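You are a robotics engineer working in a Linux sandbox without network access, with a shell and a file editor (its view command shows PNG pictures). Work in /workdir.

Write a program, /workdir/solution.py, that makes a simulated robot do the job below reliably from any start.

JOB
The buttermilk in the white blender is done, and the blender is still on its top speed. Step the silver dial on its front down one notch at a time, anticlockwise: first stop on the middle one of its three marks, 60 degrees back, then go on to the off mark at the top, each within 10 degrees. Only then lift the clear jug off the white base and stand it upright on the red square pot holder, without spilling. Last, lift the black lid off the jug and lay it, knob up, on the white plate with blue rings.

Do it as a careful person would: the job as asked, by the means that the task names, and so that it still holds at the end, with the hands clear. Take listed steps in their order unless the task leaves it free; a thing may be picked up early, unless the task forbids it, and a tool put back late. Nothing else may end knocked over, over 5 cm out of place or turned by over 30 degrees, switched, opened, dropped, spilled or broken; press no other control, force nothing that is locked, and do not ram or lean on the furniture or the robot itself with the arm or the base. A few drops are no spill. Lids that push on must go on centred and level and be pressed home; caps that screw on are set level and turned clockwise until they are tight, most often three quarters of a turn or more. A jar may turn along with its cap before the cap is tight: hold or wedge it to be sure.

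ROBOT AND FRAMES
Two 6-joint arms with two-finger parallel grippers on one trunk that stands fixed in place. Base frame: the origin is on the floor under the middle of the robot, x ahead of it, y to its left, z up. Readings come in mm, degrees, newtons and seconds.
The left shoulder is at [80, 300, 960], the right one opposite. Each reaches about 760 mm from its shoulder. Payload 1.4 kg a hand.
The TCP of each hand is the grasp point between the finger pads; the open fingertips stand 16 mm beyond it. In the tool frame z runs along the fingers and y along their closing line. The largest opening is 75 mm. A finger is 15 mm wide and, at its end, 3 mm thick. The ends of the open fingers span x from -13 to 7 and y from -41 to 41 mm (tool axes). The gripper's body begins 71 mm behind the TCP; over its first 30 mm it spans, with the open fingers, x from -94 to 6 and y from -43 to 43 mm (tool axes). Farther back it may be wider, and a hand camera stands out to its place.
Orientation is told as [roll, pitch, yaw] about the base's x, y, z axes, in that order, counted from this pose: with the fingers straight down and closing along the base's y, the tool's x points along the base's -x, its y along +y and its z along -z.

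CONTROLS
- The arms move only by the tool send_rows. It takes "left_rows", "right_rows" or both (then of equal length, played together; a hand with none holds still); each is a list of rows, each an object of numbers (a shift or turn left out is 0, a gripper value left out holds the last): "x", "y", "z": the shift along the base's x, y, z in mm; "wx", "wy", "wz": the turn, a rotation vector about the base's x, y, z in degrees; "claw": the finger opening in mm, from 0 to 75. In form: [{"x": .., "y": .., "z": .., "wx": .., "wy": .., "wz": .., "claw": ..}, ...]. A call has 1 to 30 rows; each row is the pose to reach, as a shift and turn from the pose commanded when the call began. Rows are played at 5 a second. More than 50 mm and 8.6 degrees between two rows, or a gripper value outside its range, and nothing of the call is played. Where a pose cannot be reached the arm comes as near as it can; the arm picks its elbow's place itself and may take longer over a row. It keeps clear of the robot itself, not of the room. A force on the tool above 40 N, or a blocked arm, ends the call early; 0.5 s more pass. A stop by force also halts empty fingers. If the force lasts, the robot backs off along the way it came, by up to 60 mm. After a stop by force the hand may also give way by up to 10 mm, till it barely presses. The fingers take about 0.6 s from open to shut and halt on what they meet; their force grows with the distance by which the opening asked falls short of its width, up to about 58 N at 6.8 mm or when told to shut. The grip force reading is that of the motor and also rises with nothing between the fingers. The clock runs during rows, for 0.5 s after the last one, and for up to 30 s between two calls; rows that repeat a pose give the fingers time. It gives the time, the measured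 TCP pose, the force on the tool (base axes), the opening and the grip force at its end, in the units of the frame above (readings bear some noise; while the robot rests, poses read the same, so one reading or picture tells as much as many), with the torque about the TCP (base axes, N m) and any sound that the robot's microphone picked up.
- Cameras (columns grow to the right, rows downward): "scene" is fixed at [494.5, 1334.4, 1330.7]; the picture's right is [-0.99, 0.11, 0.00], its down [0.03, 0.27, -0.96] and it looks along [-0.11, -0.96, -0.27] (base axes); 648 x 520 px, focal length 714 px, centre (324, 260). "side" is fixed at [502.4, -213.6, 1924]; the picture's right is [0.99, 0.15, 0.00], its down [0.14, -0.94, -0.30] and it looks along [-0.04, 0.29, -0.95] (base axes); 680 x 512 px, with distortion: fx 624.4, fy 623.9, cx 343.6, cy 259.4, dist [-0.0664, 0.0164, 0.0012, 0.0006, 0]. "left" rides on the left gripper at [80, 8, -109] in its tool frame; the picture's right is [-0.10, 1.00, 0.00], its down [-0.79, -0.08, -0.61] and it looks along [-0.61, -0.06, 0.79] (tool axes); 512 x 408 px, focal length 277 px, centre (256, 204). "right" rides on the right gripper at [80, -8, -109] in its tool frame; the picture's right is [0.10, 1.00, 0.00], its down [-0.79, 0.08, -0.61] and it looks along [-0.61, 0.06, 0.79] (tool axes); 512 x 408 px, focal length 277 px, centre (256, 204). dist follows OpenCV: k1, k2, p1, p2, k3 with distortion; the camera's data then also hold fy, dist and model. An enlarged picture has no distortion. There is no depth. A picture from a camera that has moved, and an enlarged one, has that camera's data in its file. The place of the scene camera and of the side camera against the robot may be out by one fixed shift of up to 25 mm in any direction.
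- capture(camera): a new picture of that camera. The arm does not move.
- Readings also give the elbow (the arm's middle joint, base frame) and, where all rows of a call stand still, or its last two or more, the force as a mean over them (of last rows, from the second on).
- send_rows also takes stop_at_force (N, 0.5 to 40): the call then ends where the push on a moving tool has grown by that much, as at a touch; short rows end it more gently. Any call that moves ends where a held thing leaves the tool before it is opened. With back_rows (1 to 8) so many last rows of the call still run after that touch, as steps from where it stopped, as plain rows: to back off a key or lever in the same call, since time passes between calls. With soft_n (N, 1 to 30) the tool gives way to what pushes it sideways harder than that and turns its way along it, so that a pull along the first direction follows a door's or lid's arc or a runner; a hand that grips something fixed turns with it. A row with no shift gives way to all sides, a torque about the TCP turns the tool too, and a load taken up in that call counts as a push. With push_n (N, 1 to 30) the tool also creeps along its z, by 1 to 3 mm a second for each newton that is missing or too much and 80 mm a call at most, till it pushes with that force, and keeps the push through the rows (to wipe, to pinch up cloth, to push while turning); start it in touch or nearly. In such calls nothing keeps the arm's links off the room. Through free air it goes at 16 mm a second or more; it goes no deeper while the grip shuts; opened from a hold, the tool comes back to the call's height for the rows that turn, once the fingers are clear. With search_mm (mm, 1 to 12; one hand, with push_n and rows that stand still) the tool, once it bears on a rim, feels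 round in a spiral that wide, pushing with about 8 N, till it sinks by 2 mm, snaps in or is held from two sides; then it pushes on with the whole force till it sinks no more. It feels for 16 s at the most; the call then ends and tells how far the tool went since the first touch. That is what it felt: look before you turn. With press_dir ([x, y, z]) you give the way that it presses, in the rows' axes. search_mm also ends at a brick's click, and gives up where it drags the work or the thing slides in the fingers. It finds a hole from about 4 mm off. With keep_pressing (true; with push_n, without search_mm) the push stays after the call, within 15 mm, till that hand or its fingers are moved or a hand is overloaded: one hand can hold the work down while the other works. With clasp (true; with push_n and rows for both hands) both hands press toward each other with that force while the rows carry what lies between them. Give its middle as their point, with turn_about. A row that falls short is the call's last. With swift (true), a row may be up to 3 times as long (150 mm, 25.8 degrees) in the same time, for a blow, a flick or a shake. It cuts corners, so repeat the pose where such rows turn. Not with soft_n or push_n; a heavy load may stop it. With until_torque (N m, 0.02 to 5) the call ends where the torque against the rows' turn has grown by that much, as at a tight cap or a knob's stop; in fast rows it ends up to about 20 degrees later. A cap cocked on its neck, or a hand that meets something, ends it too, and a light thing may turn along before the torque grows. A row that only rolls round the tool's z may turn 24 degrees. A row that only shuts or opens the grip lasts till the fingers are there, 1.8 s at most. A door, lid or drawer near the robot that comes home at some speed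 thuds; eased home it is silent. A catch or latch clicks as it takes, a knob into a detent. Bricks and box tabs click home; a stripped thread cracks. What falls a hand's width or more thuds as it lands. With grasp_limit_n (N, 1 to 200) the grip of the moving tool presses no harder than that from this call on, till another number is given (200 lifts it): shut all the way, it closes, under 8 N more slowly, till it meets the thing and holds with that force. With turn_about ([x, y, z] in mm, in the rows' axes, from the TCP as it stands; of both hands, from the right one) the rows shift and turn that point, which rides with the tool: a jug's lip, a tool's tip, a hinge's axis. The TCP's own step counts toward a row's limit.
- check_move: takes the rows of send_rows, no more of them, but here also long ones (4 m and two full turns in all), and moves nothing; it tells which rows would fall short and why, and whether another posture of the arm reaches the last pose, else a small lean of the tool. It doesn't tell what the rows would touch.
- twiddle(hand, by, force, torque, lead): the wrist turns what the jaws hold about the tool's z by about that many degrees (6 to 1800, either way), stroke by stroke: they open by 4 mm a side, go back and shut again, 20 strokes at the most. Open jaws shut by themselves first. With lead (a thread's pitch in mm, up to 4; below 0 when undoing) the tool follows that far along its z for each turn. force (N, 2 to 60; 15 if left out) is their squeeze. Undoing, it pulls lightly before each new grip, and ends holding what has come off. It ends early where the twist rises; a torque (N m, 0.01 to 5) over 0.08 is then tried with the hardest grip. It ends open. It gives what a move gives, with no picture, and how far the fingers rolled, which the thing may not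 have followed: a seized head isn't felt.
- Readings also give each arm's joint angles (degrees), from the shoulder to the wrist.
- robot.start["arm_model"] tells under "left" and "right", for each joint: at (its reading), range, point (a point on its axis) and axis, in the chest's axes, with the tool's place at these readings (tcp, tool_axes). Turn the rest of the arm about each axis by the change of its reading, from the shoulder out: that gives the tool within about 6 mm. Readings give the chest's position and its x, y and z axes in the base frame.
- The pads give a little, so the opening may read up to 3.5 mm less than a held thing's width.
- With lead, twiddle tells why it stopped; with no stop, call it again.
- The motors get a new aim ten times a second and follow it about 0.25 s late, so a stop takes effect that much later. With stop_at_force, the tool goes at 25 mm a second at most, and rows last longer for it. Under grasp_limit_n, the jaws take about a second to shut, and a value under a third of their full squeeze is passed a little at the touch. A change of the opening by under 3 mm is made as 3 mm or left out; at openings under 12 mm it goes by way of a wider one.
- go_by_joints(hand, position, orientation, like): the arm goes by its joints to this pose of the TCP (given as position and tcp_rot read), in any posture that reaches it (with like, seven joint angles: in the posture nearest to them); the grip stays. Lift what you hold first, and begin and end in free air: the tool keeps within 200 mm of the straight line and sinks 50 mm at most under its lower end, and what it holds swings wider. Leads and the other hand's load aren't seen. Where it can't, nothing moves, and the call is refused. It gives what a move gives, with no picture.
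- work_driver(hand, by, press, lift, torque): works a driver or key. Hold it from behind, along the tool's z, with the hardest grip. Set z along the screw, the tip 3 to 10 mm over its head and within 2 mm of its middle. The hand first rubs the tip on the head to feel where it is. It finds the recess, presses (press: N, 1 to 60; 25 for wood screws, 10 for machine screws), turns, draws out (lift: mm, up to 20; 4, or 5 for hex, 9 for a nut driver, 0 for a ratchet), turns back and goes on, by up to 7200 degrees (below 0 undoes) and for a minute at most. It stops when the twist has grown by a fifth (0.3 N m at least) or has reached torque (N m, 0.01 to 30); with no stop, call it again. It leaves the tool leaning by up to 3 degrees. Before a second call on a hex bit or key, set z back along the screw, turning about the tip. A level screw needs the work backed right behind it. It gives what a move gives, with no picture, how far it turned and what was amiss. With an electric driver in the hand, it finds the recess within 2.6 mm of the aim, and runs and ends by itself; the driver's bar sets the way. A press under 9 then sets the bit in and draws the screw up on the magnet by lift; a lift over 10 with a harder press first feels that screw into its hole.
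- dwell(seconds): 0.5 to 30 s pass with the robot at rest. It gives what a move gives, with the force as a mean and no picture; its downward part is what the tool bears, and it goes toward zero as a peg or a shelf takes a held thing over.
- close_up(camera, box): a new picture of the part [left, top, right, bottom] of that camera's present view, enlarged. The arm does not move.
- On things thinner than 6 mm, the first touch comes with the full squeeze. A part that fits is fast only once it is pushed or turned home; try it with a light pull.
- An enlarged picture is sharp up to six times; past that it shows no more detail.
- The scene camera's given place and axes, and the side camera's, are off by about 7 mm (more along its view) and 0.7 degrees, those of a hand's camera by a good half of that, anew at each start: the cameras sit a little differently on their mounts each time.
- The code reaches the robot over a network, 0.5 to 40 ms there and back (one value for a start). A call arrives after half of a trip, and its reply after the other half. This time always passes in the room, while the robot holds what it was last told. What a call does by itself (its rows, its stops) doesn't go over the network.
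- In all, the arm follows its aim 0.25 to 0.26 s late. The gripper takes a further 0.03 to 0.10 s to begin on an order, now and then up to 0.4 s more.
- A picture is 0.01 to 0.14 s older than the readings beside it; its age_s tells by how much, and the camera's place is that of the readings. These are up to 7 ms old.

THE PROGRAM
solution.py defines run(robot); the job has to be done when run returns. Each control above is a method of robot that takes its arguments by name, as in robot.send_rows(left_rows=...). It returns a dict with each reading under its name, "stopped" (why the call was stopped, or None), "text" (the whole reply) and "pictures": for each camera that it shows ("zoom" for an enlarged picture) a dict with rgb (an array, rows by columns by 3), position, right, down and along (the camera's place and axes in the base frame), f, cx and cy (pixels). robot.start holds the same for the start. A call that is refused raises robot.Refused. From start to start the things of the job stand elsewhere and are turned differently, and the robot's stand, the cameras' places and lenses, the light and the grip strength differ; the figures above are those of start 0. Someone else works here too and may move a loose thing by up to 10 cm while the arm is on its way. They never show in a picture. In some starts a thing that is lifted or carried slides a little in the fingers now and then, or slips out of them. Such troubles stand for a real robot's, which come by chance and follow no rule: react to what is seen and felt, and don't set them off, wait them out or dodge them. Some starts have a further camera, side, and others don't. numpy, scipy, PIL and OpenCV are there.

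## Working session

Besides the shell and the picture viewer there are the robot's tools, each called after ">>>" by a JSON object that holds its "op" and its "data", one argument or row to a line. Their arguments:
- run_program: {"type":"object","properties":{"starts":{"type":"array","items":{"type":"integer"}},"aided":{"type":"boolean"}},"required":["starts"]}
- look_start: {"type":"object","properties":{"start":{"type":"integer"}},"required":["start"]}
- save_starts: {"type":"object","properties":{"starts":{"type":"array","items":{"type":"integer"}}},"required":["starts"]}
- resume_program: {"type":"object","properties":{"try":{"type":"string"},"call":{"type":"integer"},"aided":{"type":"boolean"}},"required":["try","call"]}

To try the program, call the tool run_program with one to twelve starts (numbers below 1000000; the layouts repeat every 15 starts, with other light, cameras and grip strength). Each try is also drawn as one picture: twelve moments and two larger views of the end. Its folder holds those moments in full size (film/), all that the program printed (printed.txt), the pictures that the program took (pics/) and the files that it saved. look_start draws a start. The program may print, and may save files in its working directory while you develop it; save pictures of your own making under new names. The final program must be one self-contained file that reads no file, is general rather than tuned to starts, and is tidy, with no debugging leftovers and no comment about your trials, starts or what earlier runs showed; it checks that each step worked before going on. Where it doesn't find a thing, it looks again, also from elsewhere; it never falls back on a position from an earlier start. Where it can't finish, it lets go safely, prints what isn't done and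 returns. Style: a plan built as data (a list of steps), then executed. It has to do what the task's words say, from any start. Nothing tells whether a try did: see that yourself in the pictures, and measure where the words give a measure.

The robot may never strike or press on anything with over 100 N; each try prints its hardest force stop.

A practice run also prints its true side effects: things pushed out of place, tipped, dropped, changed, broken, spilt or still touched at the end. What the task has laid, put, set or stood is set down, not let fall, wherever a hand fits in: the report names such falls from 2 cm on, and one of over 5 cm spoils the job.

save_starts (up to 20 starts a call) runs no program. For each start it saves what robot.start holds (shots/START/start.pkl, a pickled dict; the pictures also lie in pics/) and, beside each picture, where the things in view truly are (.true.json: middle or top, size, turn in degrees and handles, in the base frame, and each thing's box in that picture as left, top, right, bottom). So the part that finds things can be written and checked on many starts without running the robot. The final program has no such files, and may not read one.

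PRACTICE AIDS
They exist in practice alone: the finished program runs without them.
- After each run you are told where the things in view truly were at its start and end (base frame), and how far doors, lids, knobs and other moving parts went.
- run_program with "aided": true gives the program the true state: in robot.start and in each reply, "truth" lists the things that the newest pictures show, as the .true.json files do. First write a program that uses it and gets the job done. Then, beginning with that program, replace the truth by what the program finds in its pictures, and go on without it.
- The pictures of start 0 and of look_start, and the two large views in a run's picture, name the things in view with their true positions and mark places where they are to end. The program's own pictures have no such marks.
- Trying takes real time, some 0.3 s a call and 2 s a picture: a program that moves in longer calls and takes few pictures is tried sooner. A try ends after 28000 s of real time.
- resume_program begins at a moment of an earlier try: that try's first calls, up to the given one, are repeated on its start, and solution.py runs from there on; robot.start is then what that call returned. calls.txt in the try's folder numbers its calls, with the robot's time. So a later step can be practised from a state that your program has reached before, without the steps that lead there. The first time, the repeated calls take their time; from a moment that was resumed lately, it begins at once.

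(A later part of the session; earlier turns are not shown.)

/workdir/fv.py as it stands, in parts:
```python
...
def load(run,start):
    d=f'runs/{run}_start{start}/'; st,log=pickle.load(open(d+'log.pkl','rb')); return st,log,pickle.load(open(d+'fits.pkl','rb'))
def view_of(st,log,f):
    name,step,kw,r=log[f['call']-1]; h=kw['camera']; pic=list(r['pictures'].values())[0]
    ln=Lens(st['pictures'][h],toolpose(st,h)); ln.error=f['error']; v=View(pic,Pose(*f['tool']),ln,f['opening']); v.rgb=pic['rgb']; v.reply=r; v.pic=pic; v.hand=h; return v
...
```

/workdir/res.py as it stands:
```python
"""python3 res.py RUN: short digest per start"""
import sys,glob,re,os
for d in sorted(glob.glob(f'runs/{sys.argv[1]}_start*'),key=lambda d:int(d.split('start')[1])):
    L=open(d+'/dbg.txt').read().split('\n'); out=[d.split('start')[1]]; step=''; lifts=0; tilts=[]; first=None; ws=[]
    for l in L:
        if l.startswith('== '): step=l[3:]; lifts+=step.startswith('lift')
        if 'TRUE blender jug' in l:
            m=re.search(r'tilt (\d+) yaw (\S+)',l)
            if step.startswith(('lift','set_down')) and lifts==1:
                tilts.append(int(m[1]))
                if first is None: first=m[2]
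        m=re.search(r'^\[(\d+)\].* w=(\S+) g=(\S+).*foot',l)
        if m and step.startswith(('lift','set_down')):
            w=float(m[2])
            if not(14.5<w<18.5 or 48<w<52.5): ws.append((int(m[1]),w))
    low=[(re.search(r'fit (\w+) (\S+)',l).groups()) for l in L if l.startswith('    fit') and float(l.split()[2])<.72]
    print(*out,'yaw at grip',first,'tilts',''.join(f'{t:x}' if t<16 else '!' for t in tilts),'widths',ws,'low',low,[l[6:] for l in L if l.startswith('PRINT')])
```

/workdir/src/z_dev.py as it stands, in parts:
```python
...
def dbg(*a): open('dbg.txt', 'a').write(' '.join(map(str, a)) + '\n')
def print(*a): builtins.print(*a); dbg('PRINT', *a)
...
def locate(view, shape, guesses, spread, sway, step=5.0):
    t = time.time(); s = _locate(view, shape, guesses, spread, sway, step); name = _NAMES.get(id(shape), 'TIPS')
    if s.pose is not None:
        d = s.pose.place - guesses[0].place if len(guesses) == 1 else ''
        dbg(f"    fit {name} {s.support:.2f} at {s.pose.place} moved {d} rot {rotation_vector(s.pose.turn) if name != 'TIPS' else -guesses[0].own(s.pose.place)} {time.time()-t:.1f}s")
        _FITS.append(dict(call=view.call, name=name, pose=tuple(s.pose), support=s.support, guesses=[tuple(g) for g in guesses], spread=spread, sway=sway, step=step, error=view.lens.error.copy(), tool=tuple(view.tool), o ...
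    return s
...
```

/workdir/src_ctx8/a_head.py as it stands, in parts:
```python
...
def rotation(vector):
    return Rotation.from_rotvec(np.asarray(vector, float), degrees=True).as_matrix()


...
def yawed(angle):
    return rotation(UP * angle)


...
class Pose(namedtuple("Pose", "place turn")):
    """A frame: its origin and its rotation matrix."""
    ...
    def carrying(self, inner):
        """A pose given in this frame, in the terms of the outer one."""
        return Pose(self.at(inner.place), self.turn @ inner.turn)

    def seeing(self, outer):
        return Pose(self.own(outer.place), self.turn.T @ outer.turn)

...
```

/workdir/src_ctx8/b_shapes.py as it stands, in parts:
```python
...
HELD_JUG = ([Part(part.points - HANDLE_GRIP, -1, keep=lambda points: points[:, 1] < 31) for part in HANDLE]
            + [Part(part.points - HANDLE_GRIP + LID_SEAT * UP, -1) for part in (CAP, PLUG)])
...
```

```bash
cd /workdir && cat > tr.sh <<'P'
#!/bin/bash
# ./tr.sh RUN START step [n] : trace of a step
awk -v s="== $3" -v n=${4:-1} 'index($0,s)==1{c++} c==n' runs/$1_start$2/dbg.txt | awk '/^== rest/{exit} 1' | grep -E "^\[|^==|TRUE (pot|blender jug)|fit|aim|REHANG|PRINT" | sed -E 's/ r=\[[^]]*\]//; s/ p=\[[^]]*\]//; s/ F=\[[^]]*\]//; s/ z \[.*//; s/go_by_joints right/J/' | awk '/^      aim/{sub(/^ +/," ");printf "%s",$0;next}{printf "\n%s",$0}' | cut -c1-210
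P
chmod +x tr.sh; ./tr.sh 044 52 set_down; ./tr.sh 044 57 set_down
```

```text
== set_down
[88] t=109.1 close_up left
      TRUE blender jug [484.0, 141.0, 1134.0] tilt 13 yaw -95.0
      TRUE pot holder [547.0, 127.0, 806.0] tilt 0 yaw 177.0
    fit POT_HOLDER 0.98 at [559.5 144.  824.2] moved [-0.1  0.  -0. ] rot [ 1.5 -5.6 -3.1] 0.4s
[89] t=110.5 J w=14.6 g=54.8 q=[ 55.8  38.   80.8 -73.4 157.3 -37. ] foot=[ 543.5  155.4 1049.8] aim [ 543.2  150.5 1030.9] lag [ 0.3  4.9 18.8] rake [ -5.5 -15.   -0.4]
[90] t=111.4 J w=14.6 g=53.9 q=[ 55.4  38.   83.5 -70.5 158.5 -31.7] foot=[ 542.9  156.1 1025.4] aim [ 543.2  150.5 1007.3] lag [-0.3  5.6 18.1] rake [ -4.8 -13.1  -0.4]
[91] t=112.4 J w=14.6 g=54.0 q=[ 55.4  40.   85.7 -73.8 158.5 -31.6] foot=[543.  156.  998.9] aim [543.2 150.5 983.7] lag [-0.2  5.5 15.3] rake [ -4.8 -13.1  -0.4]
[92] t=113.4 J w=14.6 g=54.3 q=[ 55.   40.5  87.9 -72.1 159.5 -26.5] foot=[542.8 157.4 978.8] aim [543.2 150.5 960. ] lag [-0.3  6.9 18.8] rake [ -4.2 -11.3  -0.3]
[93] t=114.4 J w=14.6 g=53.7 q=[ 54.4  41.   89.9 -68.9 159.8 -20.6] foot=[543.4 158.  955.7] aim [543.2 150.5 936.4] lag [ 0.3  7.5 19.3] rake [-3.5 -9.4 -0.3]
[94] t=115.4 dwell 
[95] t=115.4 capture right
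      TRUE blender jug [493.0, 139.0, 1032.0] tilt 5 yaw -95.0
      TRUE pot holder [547.0, 127.0, 806.0] tilt 0 yaw 177.0
    fit HELD_JUG 0.57 at [ 479.7   59.8 1056.4] moved [-3.7  6.7  0.5] rot [  3.9 -13.3 -14.3] 1.0s
[96] t=115.4 close_up left
      TRUE blender jug [493.0, 139.0, 1032.0] tilt 5 yaw -95.0
      TRUE pot holder [547.0, 127.0, 806.0] tilt 0 yaw 177.0
    fit COLLAR 0.81 at [504.1 168.6 950.6] moved [-41.5  20.  -10.8] rot [-0.4 -9.  -0.4] 0.5s
    fit POT_HOLDER 0.97 at [559.2 144.3 824.2] moved [-0.3  0.2 -0. ] rot [ 1.5 -5.6 -3.2] 0.4s
[97] t=118.1 J w=14.6 g=53.8 q=[ 52.9  42.6  90.  -68.3 159.7 -18.7] foot=[555.  149.2 938.9] aim [553.7 145.6 920.9] lag [ 1.2  3.6 18. ] rake [-3.5 -9.4 -0.3]
[98] t=119.1 J w=14.6 g=54.0 q=[ 51.6  44.8  90.1 -68.8 158.5 -17.3] foot=[565.  144.5 920.2] aim [564.3 140.7 905.5] lag [ 0.7  3.8 14.7] rake [-3.5 -9.4 -0.3]
[99] t=120.0 J w=14.6 g=53.6 q=[ 50.3  46.9  90.2 -69.6 157.  -15.8] foot=[576.  139.3 903.3] aim [574.8 135.8 890. ] lag [ 1.1  3.5 13.3] rake [-3.5 -9.4 -0.3]
[100] t=121.1 J w=14.6 g=54.2 q=[ 49.1  48.9  90.2 -69.7 155.8 -14. ] foot=[583.8 134.6 885.3] aim [585.4 131.  874.6] lag [-1.6  3.6 10.7] rake [-3.5 -9.4 -0.3]
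[101] t=122.1 dwell 
[102] t=122.1 capture right
      TRUE blender jug [535.0, 115.0, 964.0] tilt 4 yaw -95.0
      TRUE pot holder [547.0, 127.0, 806.0] tilt 0 yaw 177.0
    fit HELD_JUG 0.48 at [517.9  30.5 993. ] moved [-7.1 -0.4  3. ] rot [  1.  -11.5 -14.2] 0.6s
    fit HELD_JUG 0.59 at [536.5  41.8 991.1] moved  rot [ 4.3 -1.8  7.4] 5.3s
[103] t=122.1 close_up left
      TRUE blender jug [536.0, 115.0, 964.0] tilt 4 yaw -95.0
      TRUE pot holder [547.0, 127.0, 806.0] tilt 0 yaw 177.0
    fit COLLAR 0.81 at [549.3 144.7 885.6] moved [-2.6 -1.5 -1.2] rot [ 0.3 -7.2 -0.4] 0.5s
    fit POT_HOLDER 0.98 at [559.2 144.  824.2] moved [ 0.  -0.3 -0. ] rot [ 1.5 -5.6 -3.3] 0.3s
[104] t=128.9 J w=14.6 g=54.1 q=[ 48.6  48.9  90.1 -69.7 155.4 -13.8] foot=[587.6 131.6 886.1] aim [589.2 128.8 874.6] lag [-1.7  2.8 11.5] rake [-3.5 -9.4 -0.3]
[105] t=129.8 J w=14.6 g=54.1 q=[ 48.5  49.7  90.1 -69.4 155.4 -13.1] foot=[587.4 132.2 878.3] aim [589.2 128.8 865.9] lag [-1.8  3.4 12.4] rake [-3.3 -9.  -0.3]
[106] t=130.7 J w=14.6 g=54.2 q=[ 48.5  51.   90.1 -69.9 155.4 -13. ] foot=[587.3 131.4 865.3] aim [589.2 128.8 857.3] lag [-1.9  2.6  8. ] rake [-3.3 -9.1 -0.3]
[107] t=131.6 J w=14.6 g=54.0 q=[ 48.5  52.   90.1 -71.2 155.4 -13. ] foot=[587.5 131.8 859.2] aim [589.2 128.8 848.6] lag [-1.7  3.  10.6] rake [-3.4 -9.1 -0.3]
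[108] t=132.4 J w=14.6 g=54.0 q=[ 48.   52.2  90.1 -68.3 155.3  -9.4] foot=[589.  132.8 852.4] aim [589.2 128.8 839.9] lag [-0.2  4.  12.4] rake [-2.7 -7.4 -0.2]
[109] t=133.3 J w=14.6 g=53.9 q=[ 47.   52.   89.4 -57.8 155.2  -0.8] foot=[589.5 131.6 831.6] aim [589.2 128.8 831.3] lag [0.3 2.9 0.4] rake [-1.4 -3.7 -0.1]
[110] t=134.1 J w=14.6 g=53.9 q=[ 45.8  50.9  87.3 -46.6 154.5   8.3] foot=[595.  134.9 832.2] aim [589.2 128.8 822.6] lag [5.7 6.1 9.6] rake [-0.  -0.1 -0. ]
[111] t=134.9 J w=14.6 g=54.0 q=[ 45.8  51.   87.3 -46.8 154.4   8.3] foot=[594.6 134.7 831.5] aim [589.2 128.8 813.9] lag [ 5.4  5.9 17.6] rake [-0. -0. -0.]
[112] t=135.7 J w=14.6 g=53.5 q=[ 45.8  51.2  87.3 -47.2 154.5   8.3] foot=[595.1 135.5 831.3] aim [589.2 128.8 805.3] lag [ 5.9  6.7 26.1] rake [-0. -0. -0.]
[113] t=136.5 J w=14.6 g=54.2 q=[ 45.8  51.8  87.4 -49.  154.4   8.5] foot=[597.5 137.9 832.3] aim [589.2 128.8 796.6] lag [ 8.3  9.1 35.7] rake [-0. -0. -0.]
[114] t=137.5 dwell 
[115] t=137.5 capture right
      TRUE blender jug [559.0, 108.0, 915.0] tilt 6 yaw -96.0
      TRUE pot holder [555.0, 134.0, 806.0] tilt 0 yaw 178.0
    fit HELD_JUG 0.47 at [542.8  23.4 933.6] moved [-7.7 -0.7  1.6] rot [  6.1  -3.2 -13.9] 0.6s
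    fit HELD_JUG 0.60 at [560.2  36.9 930.1] moved  rot [11.5  4.3  5.4] 4.8s
[116] t=137.5 close_up left
      TRUE blender jug [560.0, 108.0, 915.0] tilt 6 yaw -96.0
      TRUE pot holder [555.0, 134.0, 806.0] tilt 0 yaw 178.0
    fit COLLAR 0.96 at [566.2 147.4 837.9] moved [-1.5 -1.9  1.8] rot [7.2 0.3 0.4] 0.3s
    fit POT_HOLDER 0.99 at [566.8 150.7 825.1] moved [7.6 6.7 0.9] rot [ 1.5 -5.6 -2.3] 0.5s
== release
[117] t=144.0 J w=14.3 g=53.4 q=[ 45.8  51.9  81.9 -38.7 153.8   7.6] foot=[595.2 137.3 827.8] aim [597.6 137.9 832.2] lag [-2.4 -0.6 -4.4] rake [-0. -0. -0.]
[118] t=144.8 J w=14.3 g=53.9 q=[ 46.   52.2  81.4 -38.1 153.8   6.6] foot=[593.3 136.9 824.1] aim [595.2 137.3 827.8] lag [-1.9 -0.4 -3.7] rake [-0. -0. -0.]
[119] t=146.2 send_rows right w=35.3 g=0.0 q=[ 46.   52.2  81.4 -38.3 154.5   7. ] foot=[595.3 135.3 825.7]
[120] t=147.7 send_rows right w=35.3 g=0.1 q=[ 52.6  48.   89.6 -39.5 160.7   8.5]
== check_placed jug
[121] t=147.7 close_up left
      TRUE blender jug [547.0, 119.0, 913.0] tilt 1 yaw -101.0
      TRUE pot holder [553.0, 133.0, 806.0] tilt 0 yaw 178.0
    fit COLLAR 0.90 at [559.2 148.6 835.4] moved [-6.5 -1.9 -0.6] rot [ 1.  -2.7  0. ] 0.3s
    fit POT_HOLDER 0.99 at [565.1 149.9 824.9] moved [-1.8 -0.9 -0.2] rot [ 1.5 -5.6 -2.6] 0.3s

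== set_down
[95] t=106.7 close_up left
      TRUE blender jug [433.0, 50.0, 1127.0] tilt 17 yaw -76.0
      TRUE pot holder [479.0, 63.0, 806.0] tilt 0 yaw 100.0
    fit POT_HOLDER 0.98 at [478.2  48.6 802.1] moved [ 0.  -0.8  0. ] rot [-2.3  0.9  5.2] 0.4s
[96] t=108.1 J w=14.6 g=55.0 q=[ 46.4   7.8 124.3 -69.1 127.8 -17. ] foot=[ 482.1   76.5 1038.5] aim [ 482.    72.9 1021.7] lag [ 0.2  3.5 16.8] rake [  0.7 -22.    0.8]
[97] t=108.9 J w=14.6 g=55.3 q=[ 46.1  10.2 125.7 -70.  128.6 -15.8] foot=[ 483.6   75.4 1009.4] aim [482.   72.9 997.4] lag [ 1.6  2.5 12. ] rake [  0.7 -20.    0.7]
[98] t=109.8 J w=14.6 g=55.6 q=[ 46.   12.6 126.9 -71.4 128.7 -14. ] foot=[482.4  78.1 986.2] aim [482.   72.9 973.1] lag [ 0.5  5.2 13.2] rake [  0.6 -18.    0.7]
[99] t=110.7 J w=14.6 g=54.5 q=[ 45.5  15.1 127.8 -71.8 128.9 -12.2] foot=[482.4  77.5 960.4] aim [482.   72.9 948.7] lag [ 0.5  4.6 11.7] rake [  0.5 -16.    0.6]
[100] t=111.6 J w=14.6 g=55.1 q=[ 44.5  16.6 127.8 -68.3 128.9  -8.3] foot=[482.   75.8 936.4] aim [482.   72.9 924.4] lag [ 0.1  2.9 11.9] rake [  0.4 -12.    0.4]
[101] t=112.7 dwell 
[102] t=112.7 capture right
      TRUE blender jug [443.0, 47.0, 1025.0] tilt 8 yaw -77.0
      TRUE pot holder [479.0, 63.0, 806.0] tilt 0 yaw 100.0
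    fit HELD_JUG 0.54 at [ 458.9  -35.9 1046.3] moved [-2.6 -1.  -0.3] rot [  0.2 -13.7   8.7] 0.6s
[103] t=112.7 close_up left
      TRUE blender jug [444.0, 47.0, 1025.0] tilt 8 yaw -77.0
      TRUE pot holder [479.0, 63.0, 806.0] tilt 0 yaw 100.0
    fit COLLAR 0.81 at [437.8  64.7 926.1] moved [-41.7   8.1 -11. ] rot [-0.6 -7.6  0.8] 1.0s
    fit POT_HOLDER 0.97 at [478.   49.1 802. ] moved [-0.2  0.5 -0. ] rot [-2.3  0.9  4.9] 0.7s
[104] t=115.4 J w=14.6 g=54.8 q=[ 42.6  20.9 127.7 -70.4 127.7  -7.9] foot=[493.2  67.5 907.7] aim [495.7  70.2 905.4] lag [-2.5 -2.7  2.4] rake [  0.4 -12.    0.4]
[105] t=116.3 J w=14.6 g=54.8 q=[ 40.6  24.6 125.  -69.9 126.   -6.1] foot=[509.3  67.  893.8] aim [509.5  67.6 886.3] lag [-0.2 -0.6  7.5] rake [  0.3 -10.    0.4]
[106] t=117.3 J w=14.6 g=54.5 q=[ 38.9  29.3 123.6 -72.2 124.1  -5.6] foot=[521.5  63.6 870.8] aim [523.3  64.9 867.2] lag [-1.8 -1.3  3.5] rake [  0.3 -10.    0.4]
[107] t=118.3 dwell 
[108] t=118.3 capture right
      TRUE blender jug [489.0, 36.0, 963.0] tilt 5 yaw -77.0
      TRUE pot holder [479.0, 63.0, 806.0] tilt 0 yaw 100.0
    fit HELD_JUG 0.54 at [502.8 -46.  984. ] moved [-3.3 -1.1 -1.2] rot [ -0.3 -10.5   8.5] 0.6s
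[109] t=118.3 close_up left
      TRUE blender jug [489.0, 36.0, 963.0] tilt 5 yaw -77.0
      TRUE pot holder [479.0, 63.0, 806.0] tilt 0 yaw 100.0
    fit COLLAR 0.86 at [474.8  50.9 865.2] moved [-2.4  0.6  2.8] rot [-0.4 -3.9  0.6] 1.3s
    fit POT_HOLDER 0.97 at [477.9  49.  802. ] moved [-0.1 -0.1  0. ] rot [-2.3  0.9  5.3] 0.5s
[110] t=120.9 J w=14.6 g=54.8 q=[ 38.7  29.7 122.5 -72.1 124.   -5.5] foot=[526.2  66.4 875. ] aim [527.3  65.6 867.2] lag [-1.2  0.9  7.8] rake [  0.3 -10.    0.4]
[111] t=121.9 J w=14.6 g=54.9 q=[ 38.7  31.  122.3 -72.3 123.9  -5.3] foot=[525.7  66.1 864. ] aim [527.3  65.6 858.6] lag [-1.6  0.6  5.4] rake [ 0.3 -9.4  0.3]
[112] t=122.8 J w=14.6 g=54.9 q=[ 38.3  31.5 121.4 -70.7 123.8  -3.9] foot=[528.   67.1 861.3] aim [527.3  65.6 849.9] lag [ 0.7  1.5 11.4] rake [ 0.3 -7.5  0.3]
[113] t=123.6 J w=14.6 g=54.8 q=[ 38.2  33.1 121.4 -71.1 123.8  -3.9] foot=[526.7  65.7 846.5] aim [527.3  65.6 841.2] lag [-0.6  0.1  5.3] rake [ 0.3 -7.6  0.3]
[114] t=124.4 J w=14.6 g=55.0 q=[ 37.8  33.6 120.7 -69.5 123.6  -2.4] foot=[527.7  66.6 842.5] aim [527.3  65.6 832.6] lag [0.4 1.  9.9] rake [ 0.2 -5.7  0.2]
[115] t=125.2 J w=14.6 g=54.3 q=[ 37.8  35.2 120.8 -69.9 123.6  -2.4] foot=[525.5  65.1 828.5] aim [527.3  65.6 823.9] lag [-1.8 -0.5  4.6] rake [ 0.2 -5.8  0.2]
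[116] t=126.1 J w=14.6 g=54.7 q=[ 37.   35.3 118.4 -64.7 122.9   0. ] foot=[528.5  67.4 825.2] aim [527.3  65.6 815.2] lag [1.1 1.8 9.9] rake [ 0.1 -1.9  0.1]
[117] t=126.8 J w=14.6 g=55.4 q=[ 36.6  35.9 117.2 -61.9 122.6   1.6] foot=[529.1  67.8 817.9] aim [527.3  65.6 806.6] lag [ 1.8  2.3 11.4] rake [ 0. -0.  0.]
[118] t=127.6 J w=14.6 g=54.8 q=[ 36.7  36.8 117.  -63.4 122.7   1.8] foot=[531.2  70.4 817.6] aim [527.3  65.6 797.9] lag [ 3.9  4.8 19.7] rake [ 0. -0.  0.]
[119] t=128.4 J w=14.6 g=54.7 q=[ 36.6  38.2 116.8 -65.9 122.6   1.8] foot=[535.5  73.1 817.3] aim [527.3  65.6 789.2] lag [ 8.1  7.5 28.1] rake [ 0. -0.  0.]
[120] t=129.4 dwell 
[121] t=129.4 capture right
      TRUE blender jug [515.0, 42.0, 913.0] tilt 3 yaw -78.0
      TRUE pot holder [486.0, 67.0, 806.0] tilt 0 yaw 100.0
    fit HELD_JUG 0.51 at [530.  -42.4 928.4] moved [-3.7 -2.9 -0.4] rot [ 1.9 -3.6  7.8] 0.7s
[122] t=129.4 close_up left
      TRUE blender jug [515.0, 42.0, 913.0] tilt 3 yaw -78.0
      TRUE pot holder [486.0, 67.0, 806.0] tilt 0 yaw 100.0
    fit COLLAR 0.96 at [491.4  55.9 813.4] moved [ 3.7 -2.5  0.8] rot [ 3.4  3.3 -0.1] 0.3s
    fit POT_HOLDER 0.96 at [484.9  52.8 801.8] moved [ 7.   3.9 -0.3] rot [-2.3  0.9  6. ] 0.3s
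== release
[123] t=131.6 J w=14.6 g=55.5 q=[ 36.9  37.4 112.8 -57.7 122.6   1. ] foot=[536.1  75.1 815.8] aim [535.3  73.2 817.5] lag [ 0.8  1.9 -1.7] rake [ 0. -0.  0.]
[124] t=132.4 J w=14.6 g=55.1 q=[ 37.1  37.6 112.4 -56.8 122.9   0.5] foot=[534.9  74.  811.9] aim [536.1  75.1 815.8] lag [-1.2 -1.1 -3.9] rake [ 0. -0.  0.]
[125] t=134.2 send_rows right w=35.5 g=0.1 q=[ 37.   37.6 112.5 -57.  123.2   0.6] foot=[536.4  72.8 812.4]
[126] t=135.7 send_rows right w=35.5 g=0.1 q=[ 42.5  29.7 125.6 -61.  128.4   0.5]
== check_placed jug
[127] t=135.7 close_up left
      TRUE blender jug [515.0, 52.0, 912.0] tilt 1 yaw -76.0
      TRUE pot holder [483.0, 77.0, 806.0] tilt 0 yaw 97.0
    fit COLLAR 0.96 at [492.9  63.3 812.8] moved [ 7.8 10.1  0. ] rot [ 1.   1.7 -0. ] 0.3s
    fit POT_HOLDER 0.96 at [483.4  61.4 801.5] moved [-1.5  8.6 -0.3] rot [-2.4  0.8  2.5] 0.3s
```

```bash
cd /workdir && python3 res.py 032 | sed 's/ widths.*//' | tr '\n' ';'; echo; for r in 032 044; do for d in runs/${r}_start*; do grep -m1 "fit COLLAR" $d/dbg.txt | sed 's/.*COLLAR//; s/at .*moved//; s/ [0-9.]*s$//' ; done | tr '\n' ';'; echo; done; ./tr.sh 044 57 take_jug | grep -vE "TRUE pot" | sed -n 1,60p | cut -c1-200 | grep -E "TRUE|capture|fit|==|J " | head -36
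```

```text
51 yaw at grip -86.0 tilts 21111133;52 yaw at grip -87.0 tilts 21111144;53 yaw at grip -88.0 tilts 22111122;54 yaw at grip -86.0 tilts 23233333;55 yaw at grip -86.0 tilts 11111122;56 yaw at grip -87.0 tilts 22112244;57 yaw at grip -87.0 tilts 21001133;58 yaw at grip -88.0 tilts 22222244;59 yaw at grip -88.0 tilts 15445522;60 yaw at grip -87.0 tilts 11111144;61 yaw at grip -86.0 tilts 16444433;62 yaw at grip -87.0 tilts 11331122;
 0.90  [ -6.2   3.7 -14.1] rot [-4.9  0.9  0. ]; 0.81  [-1.4  2.5 -5. ] rot [-0.3 -5.4 -0.1]; 0.89  [-6.9 -3.9 -1.2] rot [ 1.6 -1.5  0. ]; 0.82  [-28.   -0.2  -3.1] rot [-0.2  5.3  0. ]; 0.85  [-12.2   7.4 -14.8] rot [ 1.7 -7.5 -0. ]; 0.82  [-10.9   4.3  -7.9] rot [-0.6  2.  -0. ]; 0.89  [-12.7   4.5 -10.6] rot [-0.2  0.3 -0. ]; 0.85  [ -9.    5.9 -12.1] rot [ 3.5  0.5 -0. ]; 0.81  [-32.6  -7.   -1.6] rot [-0.8  7.5 -0. ]; 0.85  [ -2.8   0.4 -11.9] rot [-0.9  0.1  0. ]; 0.89  [ -2.6  -4.2 -20.9] rot [-2.6  4.8 -0.1]; 0.88  [-9.6  2.4 -9.8] rot [-1.5  4.3 -0. ];
 0.83  [-51.  -20.  -11.8] rot [  3.6 -10.1   0.4]; 0.52  [-45.  -25.2 -18.9] rot [  1.2 -10.4   0.3]; 0.85  [-41.    5.2 -17.9] rot [ -1.2 -14.6   0.1]; 0.84  [ 4.   8.9 -8.9] rot [ -0.5 -11.8  -1.2]; 0.81  [-41.5  20.  -10.8] rot [-0.4 -9.  -0.4]; 0.81  [-41.7   8.1 -11. ] rot [-0.6 -7.6  0.8]; 0.83  [-33.2 -18.6 -14.7] rot [ 0.4 -8.1 24.4]; 0.80  [-39.8  -9.  -21.2] rot [ 4.5 -7.3  0.3];
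== take_jug
[62] t=80.4 capture right
      TRUE blender jug [670.0, -85.0, 1053.0] tilt 0 yaw -90.0
    fit HANDLE_BEND 1.00 at [668.  -65.2 950.7] moved [-0.5 -4.6 -1.7] rot [-2.1  0.6  1.9] 0.3s
[66] t=83.0 capture right
      TRUE blender jug [670.0, -85.0, 1053.0] tilt 0 yaw -90.0
    fit HANDLE_BEND 1.00 at [667.7 -65.7 949.8] moved [-0.3 -0.5 -0.9] rot [-2.1  0.6  1.9] 0.3s
== lift
[78] t=92.6 J w=15.0 g=55.3 q=[ 14.2  34.4  81.3 -23.4 100.1  -1.2] foot=[669.5 -65.9 953.1] aim [667.7 -65.7 949.8] lag [ 1.8 -0.3  3.3] rake [ 0. -0.  0.]
[79] t=93.4 J w=15.0 g=55.3 q=[ 13.9  34.2  81.6 -24.1  99.8   0. ] foot=[670.2 -64.4 956.8] aim [667.7 -65.7 949.8] lag [2.5 1.3 7. ] rake [ 0. -0.  0.]
[80] t=94.3 J w=15.0 g=54.7 q=[ 14.   31.4  92.1 -39.7  99.9  -0.7] foot=[670.8 -65.1 963.8] aim [667.7 -65.7 971.1] lag [ 3.1  0.6 -7.3] rake [ 0.3 -9.6  0.4]
[81] t=95.2 J w=14.6 g=54.9 q=[ 14.4  29.5 100.1 -55.2 100.   -3.6] foot=[672.3 -69.2 981.2] aim [667.7 -65.7 992.3] lag [  4.6  -3.5 -11.2] rake [  0.7 -19.1   0.7]
[82] t=96.1 J w=14.6 g=55.5 q=[ 14.5  27.5 100.5 -56.5  99.8  -4.1] foot=[ 671.5  -69.  1005.6] aim [ 667.7  -65.7 1013.6] lag [ 3.8 -3.3 -7.9] rake [  0.7 -22.    0.8]
[83] t=97.0 J w=14.6 g=54.8 q=[ 14.5  25.8  99.5 -53.9  99.8  -4.1] foot=[ 669.5  -69.4 1020.3] aim [ 667.7  -65.7 1034.8] lag [  1.8  -3.7 -14.5] rake [  0.7 -22.    0.8]
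[84] t=97.0 capture right
      TRUE blender jug [624.0, -97.0, 1105.0] tilt 16 yaw -79.0
    fit HELD_JUG 0.54 at [ 631.3 -179.6 1130.3] moved [-1.6 -1.3  0.8] rot [ -1.2 -22.4   6.3] 0.7s
[85] t=98.9 J w=14.6 g=54.6 q=[ 17.1  22.8 101.5 -54.4 101.4  -5. ] foot=[ 653.6  -51.  1036.4] aim [ 649.1  -51.8 1035.9] lag [4.5 0.9 0.5] rake [  0.7 -22.    0.8]
[86] t=99.8 J w=14.6 g=54.8 q=[ 19.7  20.3 105.4 -55.2 103.5  -5.9] foot=[ 633.5  -36.6 1030.7] aim [ 630.6  -38.  1037.1] lag [ 2.9  1.4 -6.4] rake [  0.7 -22.    0.8]
[87] t=100.6 J w=14.6 g=54.8 q=[ 22.4  17.8 108.4 -56.3 105.9  -6.7] foot=[ 616.   -22.6 1036. ] aim [ 612.   -24.1 1038.2] lag [ 4.   1.5 -2.2] rake [  0.7 -22.    0.8]
[88] t=101.5 J w=14.6 g=55.3 q=[ 25.5  15.2 111.4 -57.3 108.9  -7.9] foot=[ 596.4   -7.6 1037.9] aim [ 593.4  -10.2 1039.3] lag [ 3.   2.7 -1.4] rake [  0.7 -22.    0.8]
[89] t=102.4 J w=14.6 g=55.1 q=[ 28.4  13.2 113.9 -57.7 111.6  -8.6] foot=[ 577.5    6.3 1037.5] aim [ 574.8    3.6 1040.4] lag [ 2.6  2.7 -3. ] rake [  0.7 -22.    0.8]
[90] t=103.2 J w=14.6 g=55.2 q=[ 31.9  11.4 115.9 -58.7 114.7 -10.4] foot=[ 559.1   20.6 1039.9] aim [ 556.3   17.5 1041.5] lag [ 2.9  3.1 -1.6] rake [  0.7 -22.    0.8]
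[91] t=104.1 J w=14.6 g=54.9 q=[ 35.2   9.8 117.8 -59.5 117.8 -11.6] foot=[ 540.6   34.8 1040.6] aim [ 537.7   31.3 1042.7] lag [ 2.9  3.5 -2. ] rake [  0.7 -22.    0.8]
[92] t=105.0 J w=14.6 g=55.2 q=[ 38.9   8.3 119.3 -60.4 121.1 -13.1] foot=[ 520.6   49.7 1043. ] aim [ 519.1   45.2 1043.8] lag [ 1.4  4.5 -0.8] rake [  0.7 -22.    0.8]
[93] t=105.8 J w=14.6 g=55.3 q=[ 42.7   7.7 120.2 -61.6 124.6 -15.2] foot=[ 503.1   63.3 1042.9] aim [ 500.5   59.1 1044.9] lag [ 2.5  4.2 -2. ] rake [  0.7 -22.    0.8]
[94] t=106.7 J w=14.6 g=54.8 q=[ 46.3   7.1 121.  -63.  127.7 -17. ] foot=[ 484.1   77.7 1044.4] aim [ 482.    72.9 1046. ] lag [ 2.1  4.8 -1.6] rake [  0.7 -22.    0.8]
== set_down
      TRUE blender jug [433.0, 50.0, 1127.0] tilt 17 yaw -76.0
    fit POT_HOLDER 0.98 at [478.2  48.6 802.1] moved [ 0.  -0.8  0. ] rot [-2.3  0.9  5.2] 0.4s
[96] t=108.1 J w=14.6 g=55.0 q=[ 46.4   7.8 124.3 -69.1 127.8 -17. ] foot=[ 482.1   76.5 1038.5] aim [ 482.    72.9 1021.7] lag [ 0.2  3.5 16.8] rake [  0.7 -22.    0.8]
[97] t=108.9 J w=14.6 g=55.3 q=[ 46.1  10.2 125.7 -70.  128.6 -15.8] foot=[ 483.6   75.4 1009.4] aim [482.   72.9 997.4] lag [ 1.6  2.5 12. ] rake [  0.7 -20.    0.7]
[98] t=109.8 J w=14.6 g=55.6 q=[ 46.   12.6 126.9 -71.4 128.7 -14. ] foot=[482.4  78.1 986.2] aim [482.   72.9 973.1] lag [ 0.5  5.2 13.2] rake [  0.6 -18.    0.7]
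[99] t=110.7 J w=14.6 g=54.5 q=[ 45.5  15.1 127.8 -71.8 128.9 -12.2] foot=[482.4  77.5 960.4] aim [482.   72.9 948.7] lag [ 0.5  4.6 11.7] rake [  0.5 -16.    0.6]
[100] t=111.6 J w=14.6 g=55.1 q=[ 44.5  16.6 127.8 -68.3 128.9  -8.3] foot=[482.   75.8 936.4] aim [482.   72.9 924.4] lag [ 0.1  2.9 11.9] rake [  0.4 -12.    0.4]
[102] t=112.7 capture right
```

```bash
cd /workdir && ./tr.sh 044 65 lift | grep -E "TRUE blender|capture|close_up|fit|==|REHANG|PRINT" | cut -c1-170; ./tr.sh 044 23 lift | head -24 | cut -c1-170; for s in 23 41 47 49 52 57 65 73; do grep "fit HELD" runs/044_start$s/dbg.txt | awk '{printf "%s%s ", ($0 ~ /moved  rot/ ? "*" : ""), $3}'; echo; done
```

```text
== lift
[85] t=99.6 capture right
      TRUE blender jug [660.0, -94.0, 1107.0] tilt 11 yaw -78.0
    fit HELD_JUG 0.46 at [ 681.2 -174.2 1122.7] moved [-6.6 -3.   2.8] rot [ -2.6 -15.3   3.8] 0.6s
    fit HELD_JUG 0.71 at [ 696.9 -157.5 1129. ] moved  rot [ -1.3 -12.4  13.9] 3.3s
    REHANG lean [0.5 9.5 0. ] |10| place [ 698.8  -52.3 1002.5] tcp in jug [  10.9 -124.4  111.6] pivot [-17.4   0.5  -6.4]
== set_down
[96] t=112.5 close_up left
      TRUE blender jug [478.0, 58.0, 1123.0] tilt 11 yaw -68.0
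    fit POT_HOLDER 0.98 at [514.9 104.3 802.9] moved [-0.7 -0.5  0. ] rot [-1.2  0.7 -0.2] 0.4s
[103] t=118.2 capture right
      TRUE blender jug [477.0, 57.0, 1030.0] tilt 8 yaw -67.0
    fit HELD_JUG 0.64 at [ 527.7   -2.2 1043.5] moved [-0.5  2.5 -4.1] rot [ 1.6 -8.3 26.3] 0.7s
[104] t=118.2 close_up left
      TRUE blender jug [477.0, 57.0, 1030.0] tilt 8 yaw -67.0
    fit COLLAR 0.83 at [478.4  90.4 929.7] moved [-33.2 -18.6 -14.7] rot [ 0.4 -8.1 24.4] 0.5s
    fit COLLAR 0.85 at [479.   90.  929.4] moved [-52.1 -23.2 -13.3] rot [ 0.4 -8.2 24.7] 0.5s
    fit COLLAR 0.83 at [478.4  90.4 929.7] moved [-14.2 -14.7 -19.9] rot [ 0.4 -8.1 24.1] 0.6s
    fit COLLAR 0.43 at [485.8  99.9 938.6] moved [-64.7 -17.5  -6. ] rot [ -1.8 -17.7  24.3] 0.5s
    fit COLLAR 0.53 at [479.5  87.6 931.9] moved [  4.6 -13.9 -26.1] rot [-4.4 -4.9 24.2] 0.5s
    fit POT_HOLDER 0.98 at [514.8 104.9 802.9] moved [-0.1  0.7 -0. ] rot [-1.2  0.6 -0.3] 0.4s
    REHANG lean [0.4 9.2 0. ] |9| place [502.7 100.7 924.6] tcp in jug [  10.9 -124.4  111.6] pivot [-18.    0.4  -1.9]
[109] t=125.4 capture right
      TRUE blender jug [514.0, 76.0, 979.0] tilt 7 yaw -68.0
    fit HELD_JUG 0.66 at [563.7  17.1 991.6] moved [-1.7  2.  -4.7] rot [ 2.2 -6.7 25. ] 0.6s
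[110] t=125.4 close_up left
      TRUE blender jug [514.0, 76.0, 979.0] tilt 7 yaw -68.0
    fit COLLAR 0.81 at [510.  110.3 880.6] moved [-3.   1.2  2.3] rot [ 1.  -5.9 23.8] 0.5s
    fit COLLAR 0.82 at [510.2 110.2 880.5] moved [-22.   -2.9   4.7] rot [ 1.  -5.9 24.2] 0.6s
    fit COLLAR 0.83 at [507.8 111.6 882.2] moved [13.2  6.2 -1.9] rot [ 0.5 -5.8 23.5] 0.5s
    fit COLLAR 0.63 at [529.6  99.6 868.8] moved [-21.9 -17.5  -7.9] rot [ 3.6 -9.5 25.1] 0.5s
    fit COLLAR 0.60 at [500.  113.1 888.8] moved [22.6 11.1 -4.3] rot [-6.  -2.2 23.8] 0.5s
    fit POT_HOLDER 0.98 at [514.8 104.6 802.9] moved [-0.  -0.3  0. ] rot [-1.2  0.6 -0.5] 0.4s
    REHANG lean [0.3 9.5 0. ] |10| place [536.1 120.  873.5] tcp in jug [  10.9 -124.4  111.6] pivot [-18.5   0.3  -1.6]
[113] t=130.8 capture right
      TRUE blender jug [520.0, 72.0, 977.0] tilt 6 yaw -68.0
    fit HELD_JUG 0.69 at [569.   13.1 988.8] moved [-1.9  1.6 -4.8] rot [ 2.2 -6.9 24.3] 1.0s
[114] t=130.8 close_up left
      TRUE blender jug [520.0, 72.0, 977.0] tilt 6 yaw -68.0
    fit COLLAR 0.81 at [514.2 107.4 879.2] moved [ 0.9 -0.4 -0.3] rot [ 0.6 -5.9 23.7] 0.6s
    fit COLLAR 0.84 at [516.1 106.3 877.9] moved [-16.4  -5.4   1.1] rot [ 1.  -6.  24.1] 0.5s
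    fit COLLAR 0.87 at [519.  103.3 874.1] moved [ 24.2  -0.8 -11.5] rot [ 2.2 -4.8 23.3] 0.5s
    fit COLLAR 0.64 at [539.1  93.3 864.4] moved [-12.8 -22.4 -13.1] rot [  3.3 -10.3  24.9] 0.5s
    fit COLLAR 0.72 at [510.  108.6 883. ] moved [ 32.4   7.8 -11.9] rot [-2.7 -5.3 23.4] 0.5s
    fit POT_HOLDER 0.98 at [514.9 104.1 803. ] moved [ 0.1 -0.5  0. ] rot [-1.2  0.6 -0.3] 0.3s
    REHANG lean [ 1.8 10.9  0. ] |11| place [539.  119.3 873.8] tcp in jug [  10.9 -124.4  111.6] pivot [-21.7   2.9   1. ]
[126] t=143.9 capture right
      TRUE blender jug [548.0, 82.0, 917.0] tilt 8 yaw -69.0
    fit HELD_JUG 0.69 at [601.2  23.8 921.9] moved [-0.4  1.5 -2.6] rot [ 3.8  6.  23.4] 0.6s
[127] t=143.9 close_up left
      TRUE blender jug [548.0, 82.0, 917.0] tilt 8 yaw -69.0
    fit COLLAR 0.89 at [518.8 114.6 821.6] moved [-4.5  3.2 -0.4] rot [ 2.8  8.1 23.1] 0.3s
    fit COLLAR 0.90 at [521.  112.7 818.5] moved [-19.6  -2.4   0.3] rot [ 3.9  8.7 23.6] 0.3s
    fit COLLAR 0.88 at [518.1 115.2 823.2] moved [10.5  7.1 -6.9] rot [ 1.7  7.7 22.7] 0.2s
    fit COLLAR 0.91 at [521.5 112.3 818. ] moved [-37.5  -6.7  -6.3] rot [ 4.1  8.5 24.2] 0.2s
    fit COLLAR 0.44 at [508.3 118.7 830.6] moved [14.3 13.6 -7.5] rot [ 0.1 16.1 22.8] 0.2s
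    fit POT_HOLDER 1.00 at [520.4 107.6 802.8] moved [ 5.6  3.5 -0.1] rot [-1.2  0.7  0.5] 0.2s
    REHANG lean [3.3 8.4 0. ] |9| place [542.7 128.  814.9] tcp in jug [  10.9 -124.4  111.6] pivot [-15.9   6.2   8.5]
== release
== check_placed jug
[132] t=150.5 close_up left
      TRUE blender jug [538.0, 83.0, 913.0] tilt 1 yaw -64.0
    fit COLLAR 0.95 at [524.9 107.8 814.3] moved [ 4.4 -0.1  0.4] rot [-1.6 -1.5  0. ] 0.4s
    fit POT_HOLDER 1.00 at [522.2 108.9 802.8] moved [ 1.7  1.3 -0. ] rot [-1.2  0.7  0.6] 0.3s

== lift
[77] t=93.7 J w=14.4 g=55.0 q=[ 20.1  41.8  70.2 -15.2 109.5   2.4] foot=[677.5 -13.2 935.9] aim [676.5 -14.2 932.6] lag [0.9 1.  3.3] rake [-0. -0.  0.]
[78] t=94.5 J w=14.4 g=54.5 q=[ 19.8  41.7  70.9 -16.6 109.    3.5] foot=[679.8 -10.9 939.1] aim [676.5 -14.2 932.6] lag [3.3 3.4 6.5] rake [-0. -0.  0.]
[79] t=95.5 J w=30.0 g=3.9 q=[ 20.5  36.8  82.6 -36.3 109.9   2. ] foot=[687.8  -5.6 978.1]
[80] t=97.0 dwell  aim [676.5 -14.2 953.8] lag [ 8.1  5.4 14.3] rake [-0.3 -9.6  0.2]
[81] t=97.9 J w=14.4 g=54.8 q=[ 21.8  35.6  95.  -55.4 110.3  -5. ] foot=[678.1 -13.9 959.5] aim [676.5 -14.2 975.1] lag [  1.6   0.3 -15.6] rake [ -0.7 -22.    0.4]
[82] t=98.8 J w=14.5 g=55.2 q=[ 21.9  33.   93.9 -53.2 110.3  -5. ] foot=[677.9 -14.  989.1] aim [676.5 -14.2 996.3] lag [ 1.4  0.2 -7.3] rake [ -0.7 -22.    0.4]
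[83] t=99.6 J w=14.4 g=55.0 q=[ 21.9  31.5  91.4 -49.6 110.4  -5. ] foot=[ 678.6  -13.7 1010.4] aim [ 676.5  -14.2 1017.6] lag [ 2.1  0.5 -7.2] rake [ -0.7 -22.    0.4]
[84] t=99.6 capture right
      TRUE blender jug [613.0, -43.0, 1110.0] tilt 10 yaw -81.0
      TRUE pot holder [480.0, 150.0, 806.0] tilt 0 yaw -90.0
    fit HELD_JUG 0.55 at [ 635.1 -126.3 1120.6] moved [-6.2 -2.9  2.1] rot [ -0.2 -14.    1.9] 0.7s
[85] t=101.5 J w=14.4 g=55.1 q=[ 23.7  29.1  93.4 -49.8 110.2  -4.9] foot=[ 661.6    3.7 1021.6] aim [ 657.5    0.5 1017.9] lag [4.1 3.2 3.7] rake [  0.  -22.    0.4]
[86] t=102.3 J w=14.4 g=55.3 q=[ 25.6  27.4  96.4 -50.1 110.3  -5.2] foot=[ 642.6   17.6 1014.1] aim [ 638.5   15.2 1018.3] lag [ 4.1  2.4 -4.2] rake [  0.7 -22.    0.4]
[87] t=103.2 J w=14.4 g=55.0 q=[ 27.6  25.3  99.2 -51.4 110.6  -5.1] foot=[ 623.8   32.8 1017.9] aim [ 619.5   29.9 1018.7] lag [ 4.3  3.  -0.7] rake [  1.4 -22.    0.4]
[88] t=104.0 J w=14.4 g=54.4 q=[ 29.6  23.5 101.8 -51.9 110.7  -5.1] foot=[ 604.2   47.9 1017.4] aim [ 600.5   44.6 1019. ] lag [ 3.7  3.4 -1.6] rake [  2.1 -21.9   0.4]
[89] t=104.9 J w=14.4 g=55.0 q=[ 31.4  21.8 103.9 -52.6 110.6  -5.2] foot=[ 585.9   61.  1020. ] aim [ 581.5   59.3 1019.4] lag [4.5 1.7 0.7] rake [  2.8 -21.8   0.4]
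[90] t=105.7 J w=14.4 g=54.8 q=[ 33.9  20.5 105.9 -53.2 111.3  -5.3] foot=[ 566.3   77.8 1018.8] aim [ 562.5   74.  1019.7] lag [ 3.9  3.8 -0.9] rake [  3.5 -21.7   0.4]
[91] t=106.6 J w=14.4 g=54.9 q=[ 35.9  19.  107.5 -53.5 111.6  -5.4] foot=[ 547.7   90.5 1021.6] aim [ 543.5   88.6 1020.1] lag [4.3 1.9 1.6] rake [  4.2 -21.6   0.4]
[92] t=107.5 J w=14.4 g=55.1 q=[ 38.4  17.9 108.9 -53.7 112.2  -5.7] foot=[ 527.4  106.3 1020.8] aim [ 524.5  103.3 1020.4] lag [2.9 2.9 0.3] rake [  4.8 -21.5   0.4]
[93] t=108.3 J w=14.4 g=54.6 q=[ 40.9  17.1 110.1 -54.3 112.7  -5.6] foot=[ 508.   122.4 1021.8] aim [ 505.5  118.  1020.8] lag [2.5 4.4 1. ] rake [  5.5 -21.3   0.4]
[94] t=109.2 J w=14.4 g=55.1 q=[ 43.1  16.3 110.9 -54.5 113.   -5.9] foot=[ 490.3  136.1 1022.8] aim [ 486.4  132.7 1021.2] lag [3.8 3.3 1.7] rake [  6.2 -21.1   0.4]
[95] t=110.1 J w=14.4 g=54.9 q=[ 45.7  15.9 111.6 -54.6 113.7  -6.2] foot=[ 470.6  151.3 1021.1] aim [ 467.4  147.4 1021.5] lag [ 3.1  3.9 -0.5] rake [  6.9 -20.9   0.4]
0.55 0.56 0.55 0.57 
0.57 0.51 0.49 *0.64 0.51 0.50 
0.55 0.49 *0.59 0.60 0.49 *0.61 
0.54 0.58 0.59 0.58 
0.47 *0.62 0.57 0.48 *0.59 0.47 *0.60 
0.54 0.54 0.54 0.51 
0.46 *0.71 0.64 0.66 0.69 0.69 
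0.62 0.53 0.53 0.51 
```

```bash
cd /workdir && python3 fv.py 044 23,41,47,52,57,65 HELD_JUG:0,HELD_JUG:-1 4 0.8
```

```text
(no output)
```

View /workdir/v/a.png

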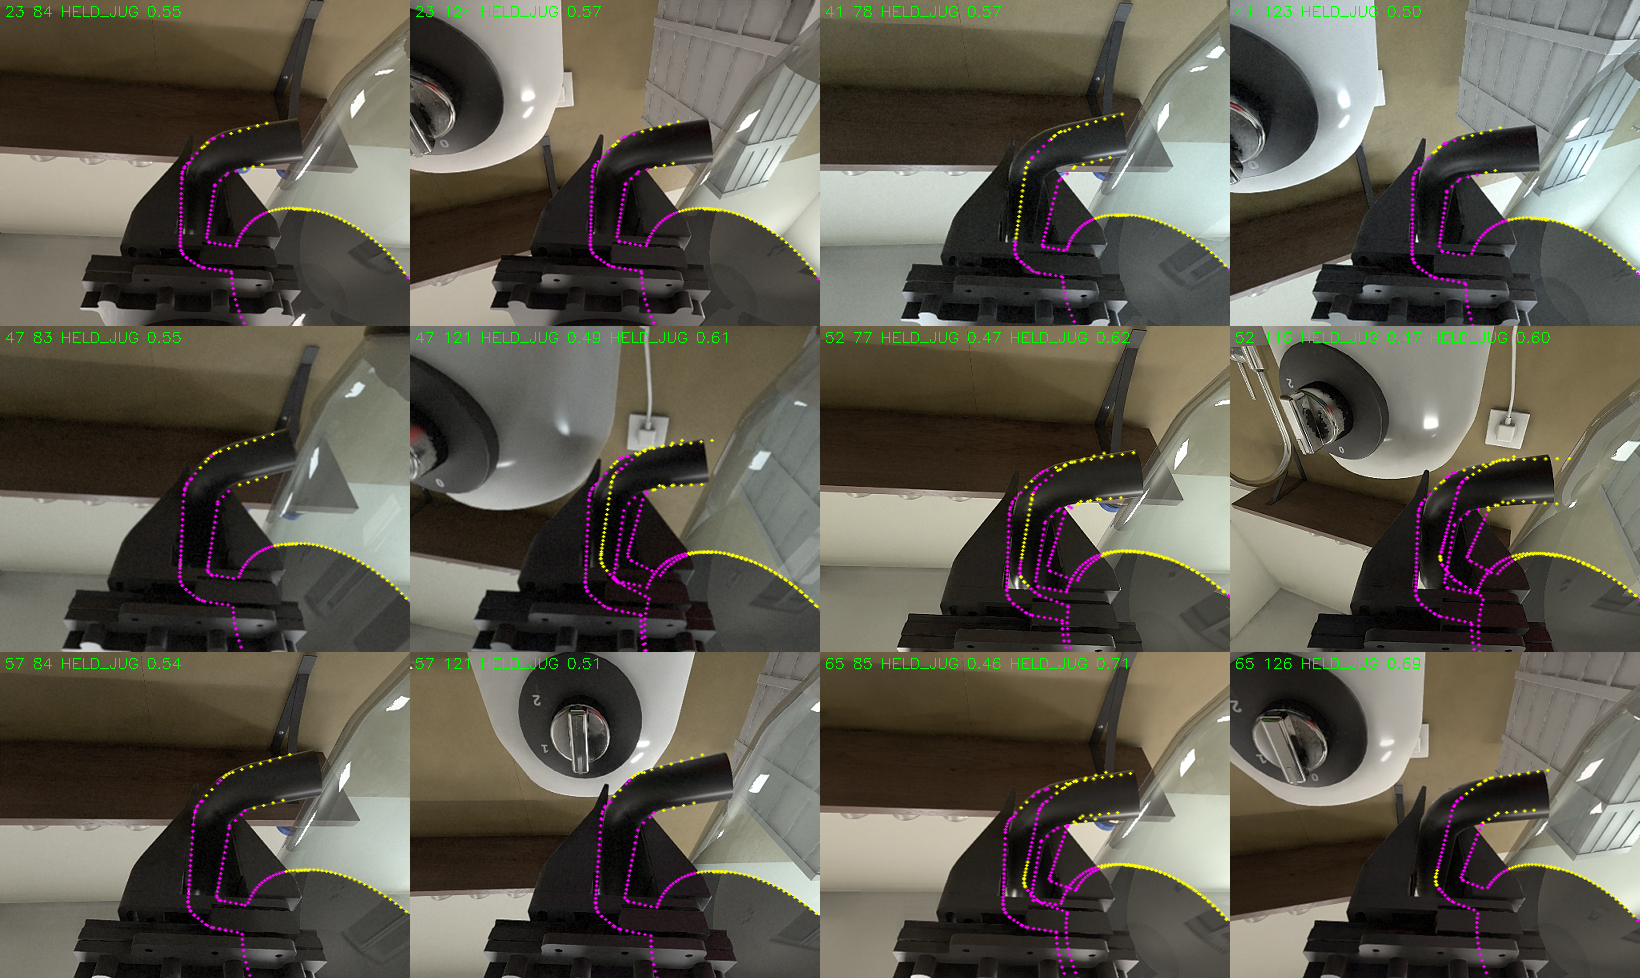

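```bash
cd /workdir && cat > m17.py <<'P'
from ih import *
import sys
for s in (23,41,47,49,52,57,65,73):
    st,log,fits=load('044',s); fs=[f for f in fits if f['name']=='HELD_JUG' and len(f['guesses'])==1]
    first=fs[0]; looks=Pose(*first['tool']).seeing(Pose(*first['guesses'][0]))
    out=[]
    for yaw,pitch in ((0,0),(6,0),(12,0),(12,5),(8,5),(8,10)):
        r=[]
        for f in (fs[0],fs[1],fs[-1]):
            v=view_of(st,log,f); g=v.tool.carrying(looks).carrying(Pose(np.zeros(3),rotation((0,pitch,0))@yawed(yaw)))
            r.append(locate(v,HELD_JUG,[g],(4,4,4),(3,3,3),4).support)
        out.append(' '.join(f'{100*x:.0f}' for x in r))
    print(s,' | '.join(out))
P
time python3 m17.py
```

```text
23 55 56 57 | 56 55 60 | 56 56 56 | 57 56 57 | 56 56 56 | 56 55 57
41 57 51 50 | 55 51 50 | 54 51 51 | 55 51 51 | 54 50 50 | 55 51 33
47 55 49 49 | 54 49 56 | 56 51 53 | 54 58 52 | 54 52 51 | 62 52 28
49 54 58 58 | 52 59 60 | 52 61 58 | 59 59 62 | 51 53 58 | 56 43 46
52 47 57 47 | 48 58 48 | 49 54 49 | 51 48 50 | 50 59 50 | 38 26 29
57 54 54 51 | 54 54 51 | 56 56 54 | 56 56 54 | 55 55 52 | 55 56 54
65 46 51 50 | 50 49 49 | 51 51 51 | 51 53 53 | 51 52 52 | 51 52 52
73 62 53 51 | 53 56 52 | 52 54 52 | 54 55 52 | 55 55 52 | 54 48 30
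real	1m31.791s
user	1m30.711s
sys	0m0.240s
```

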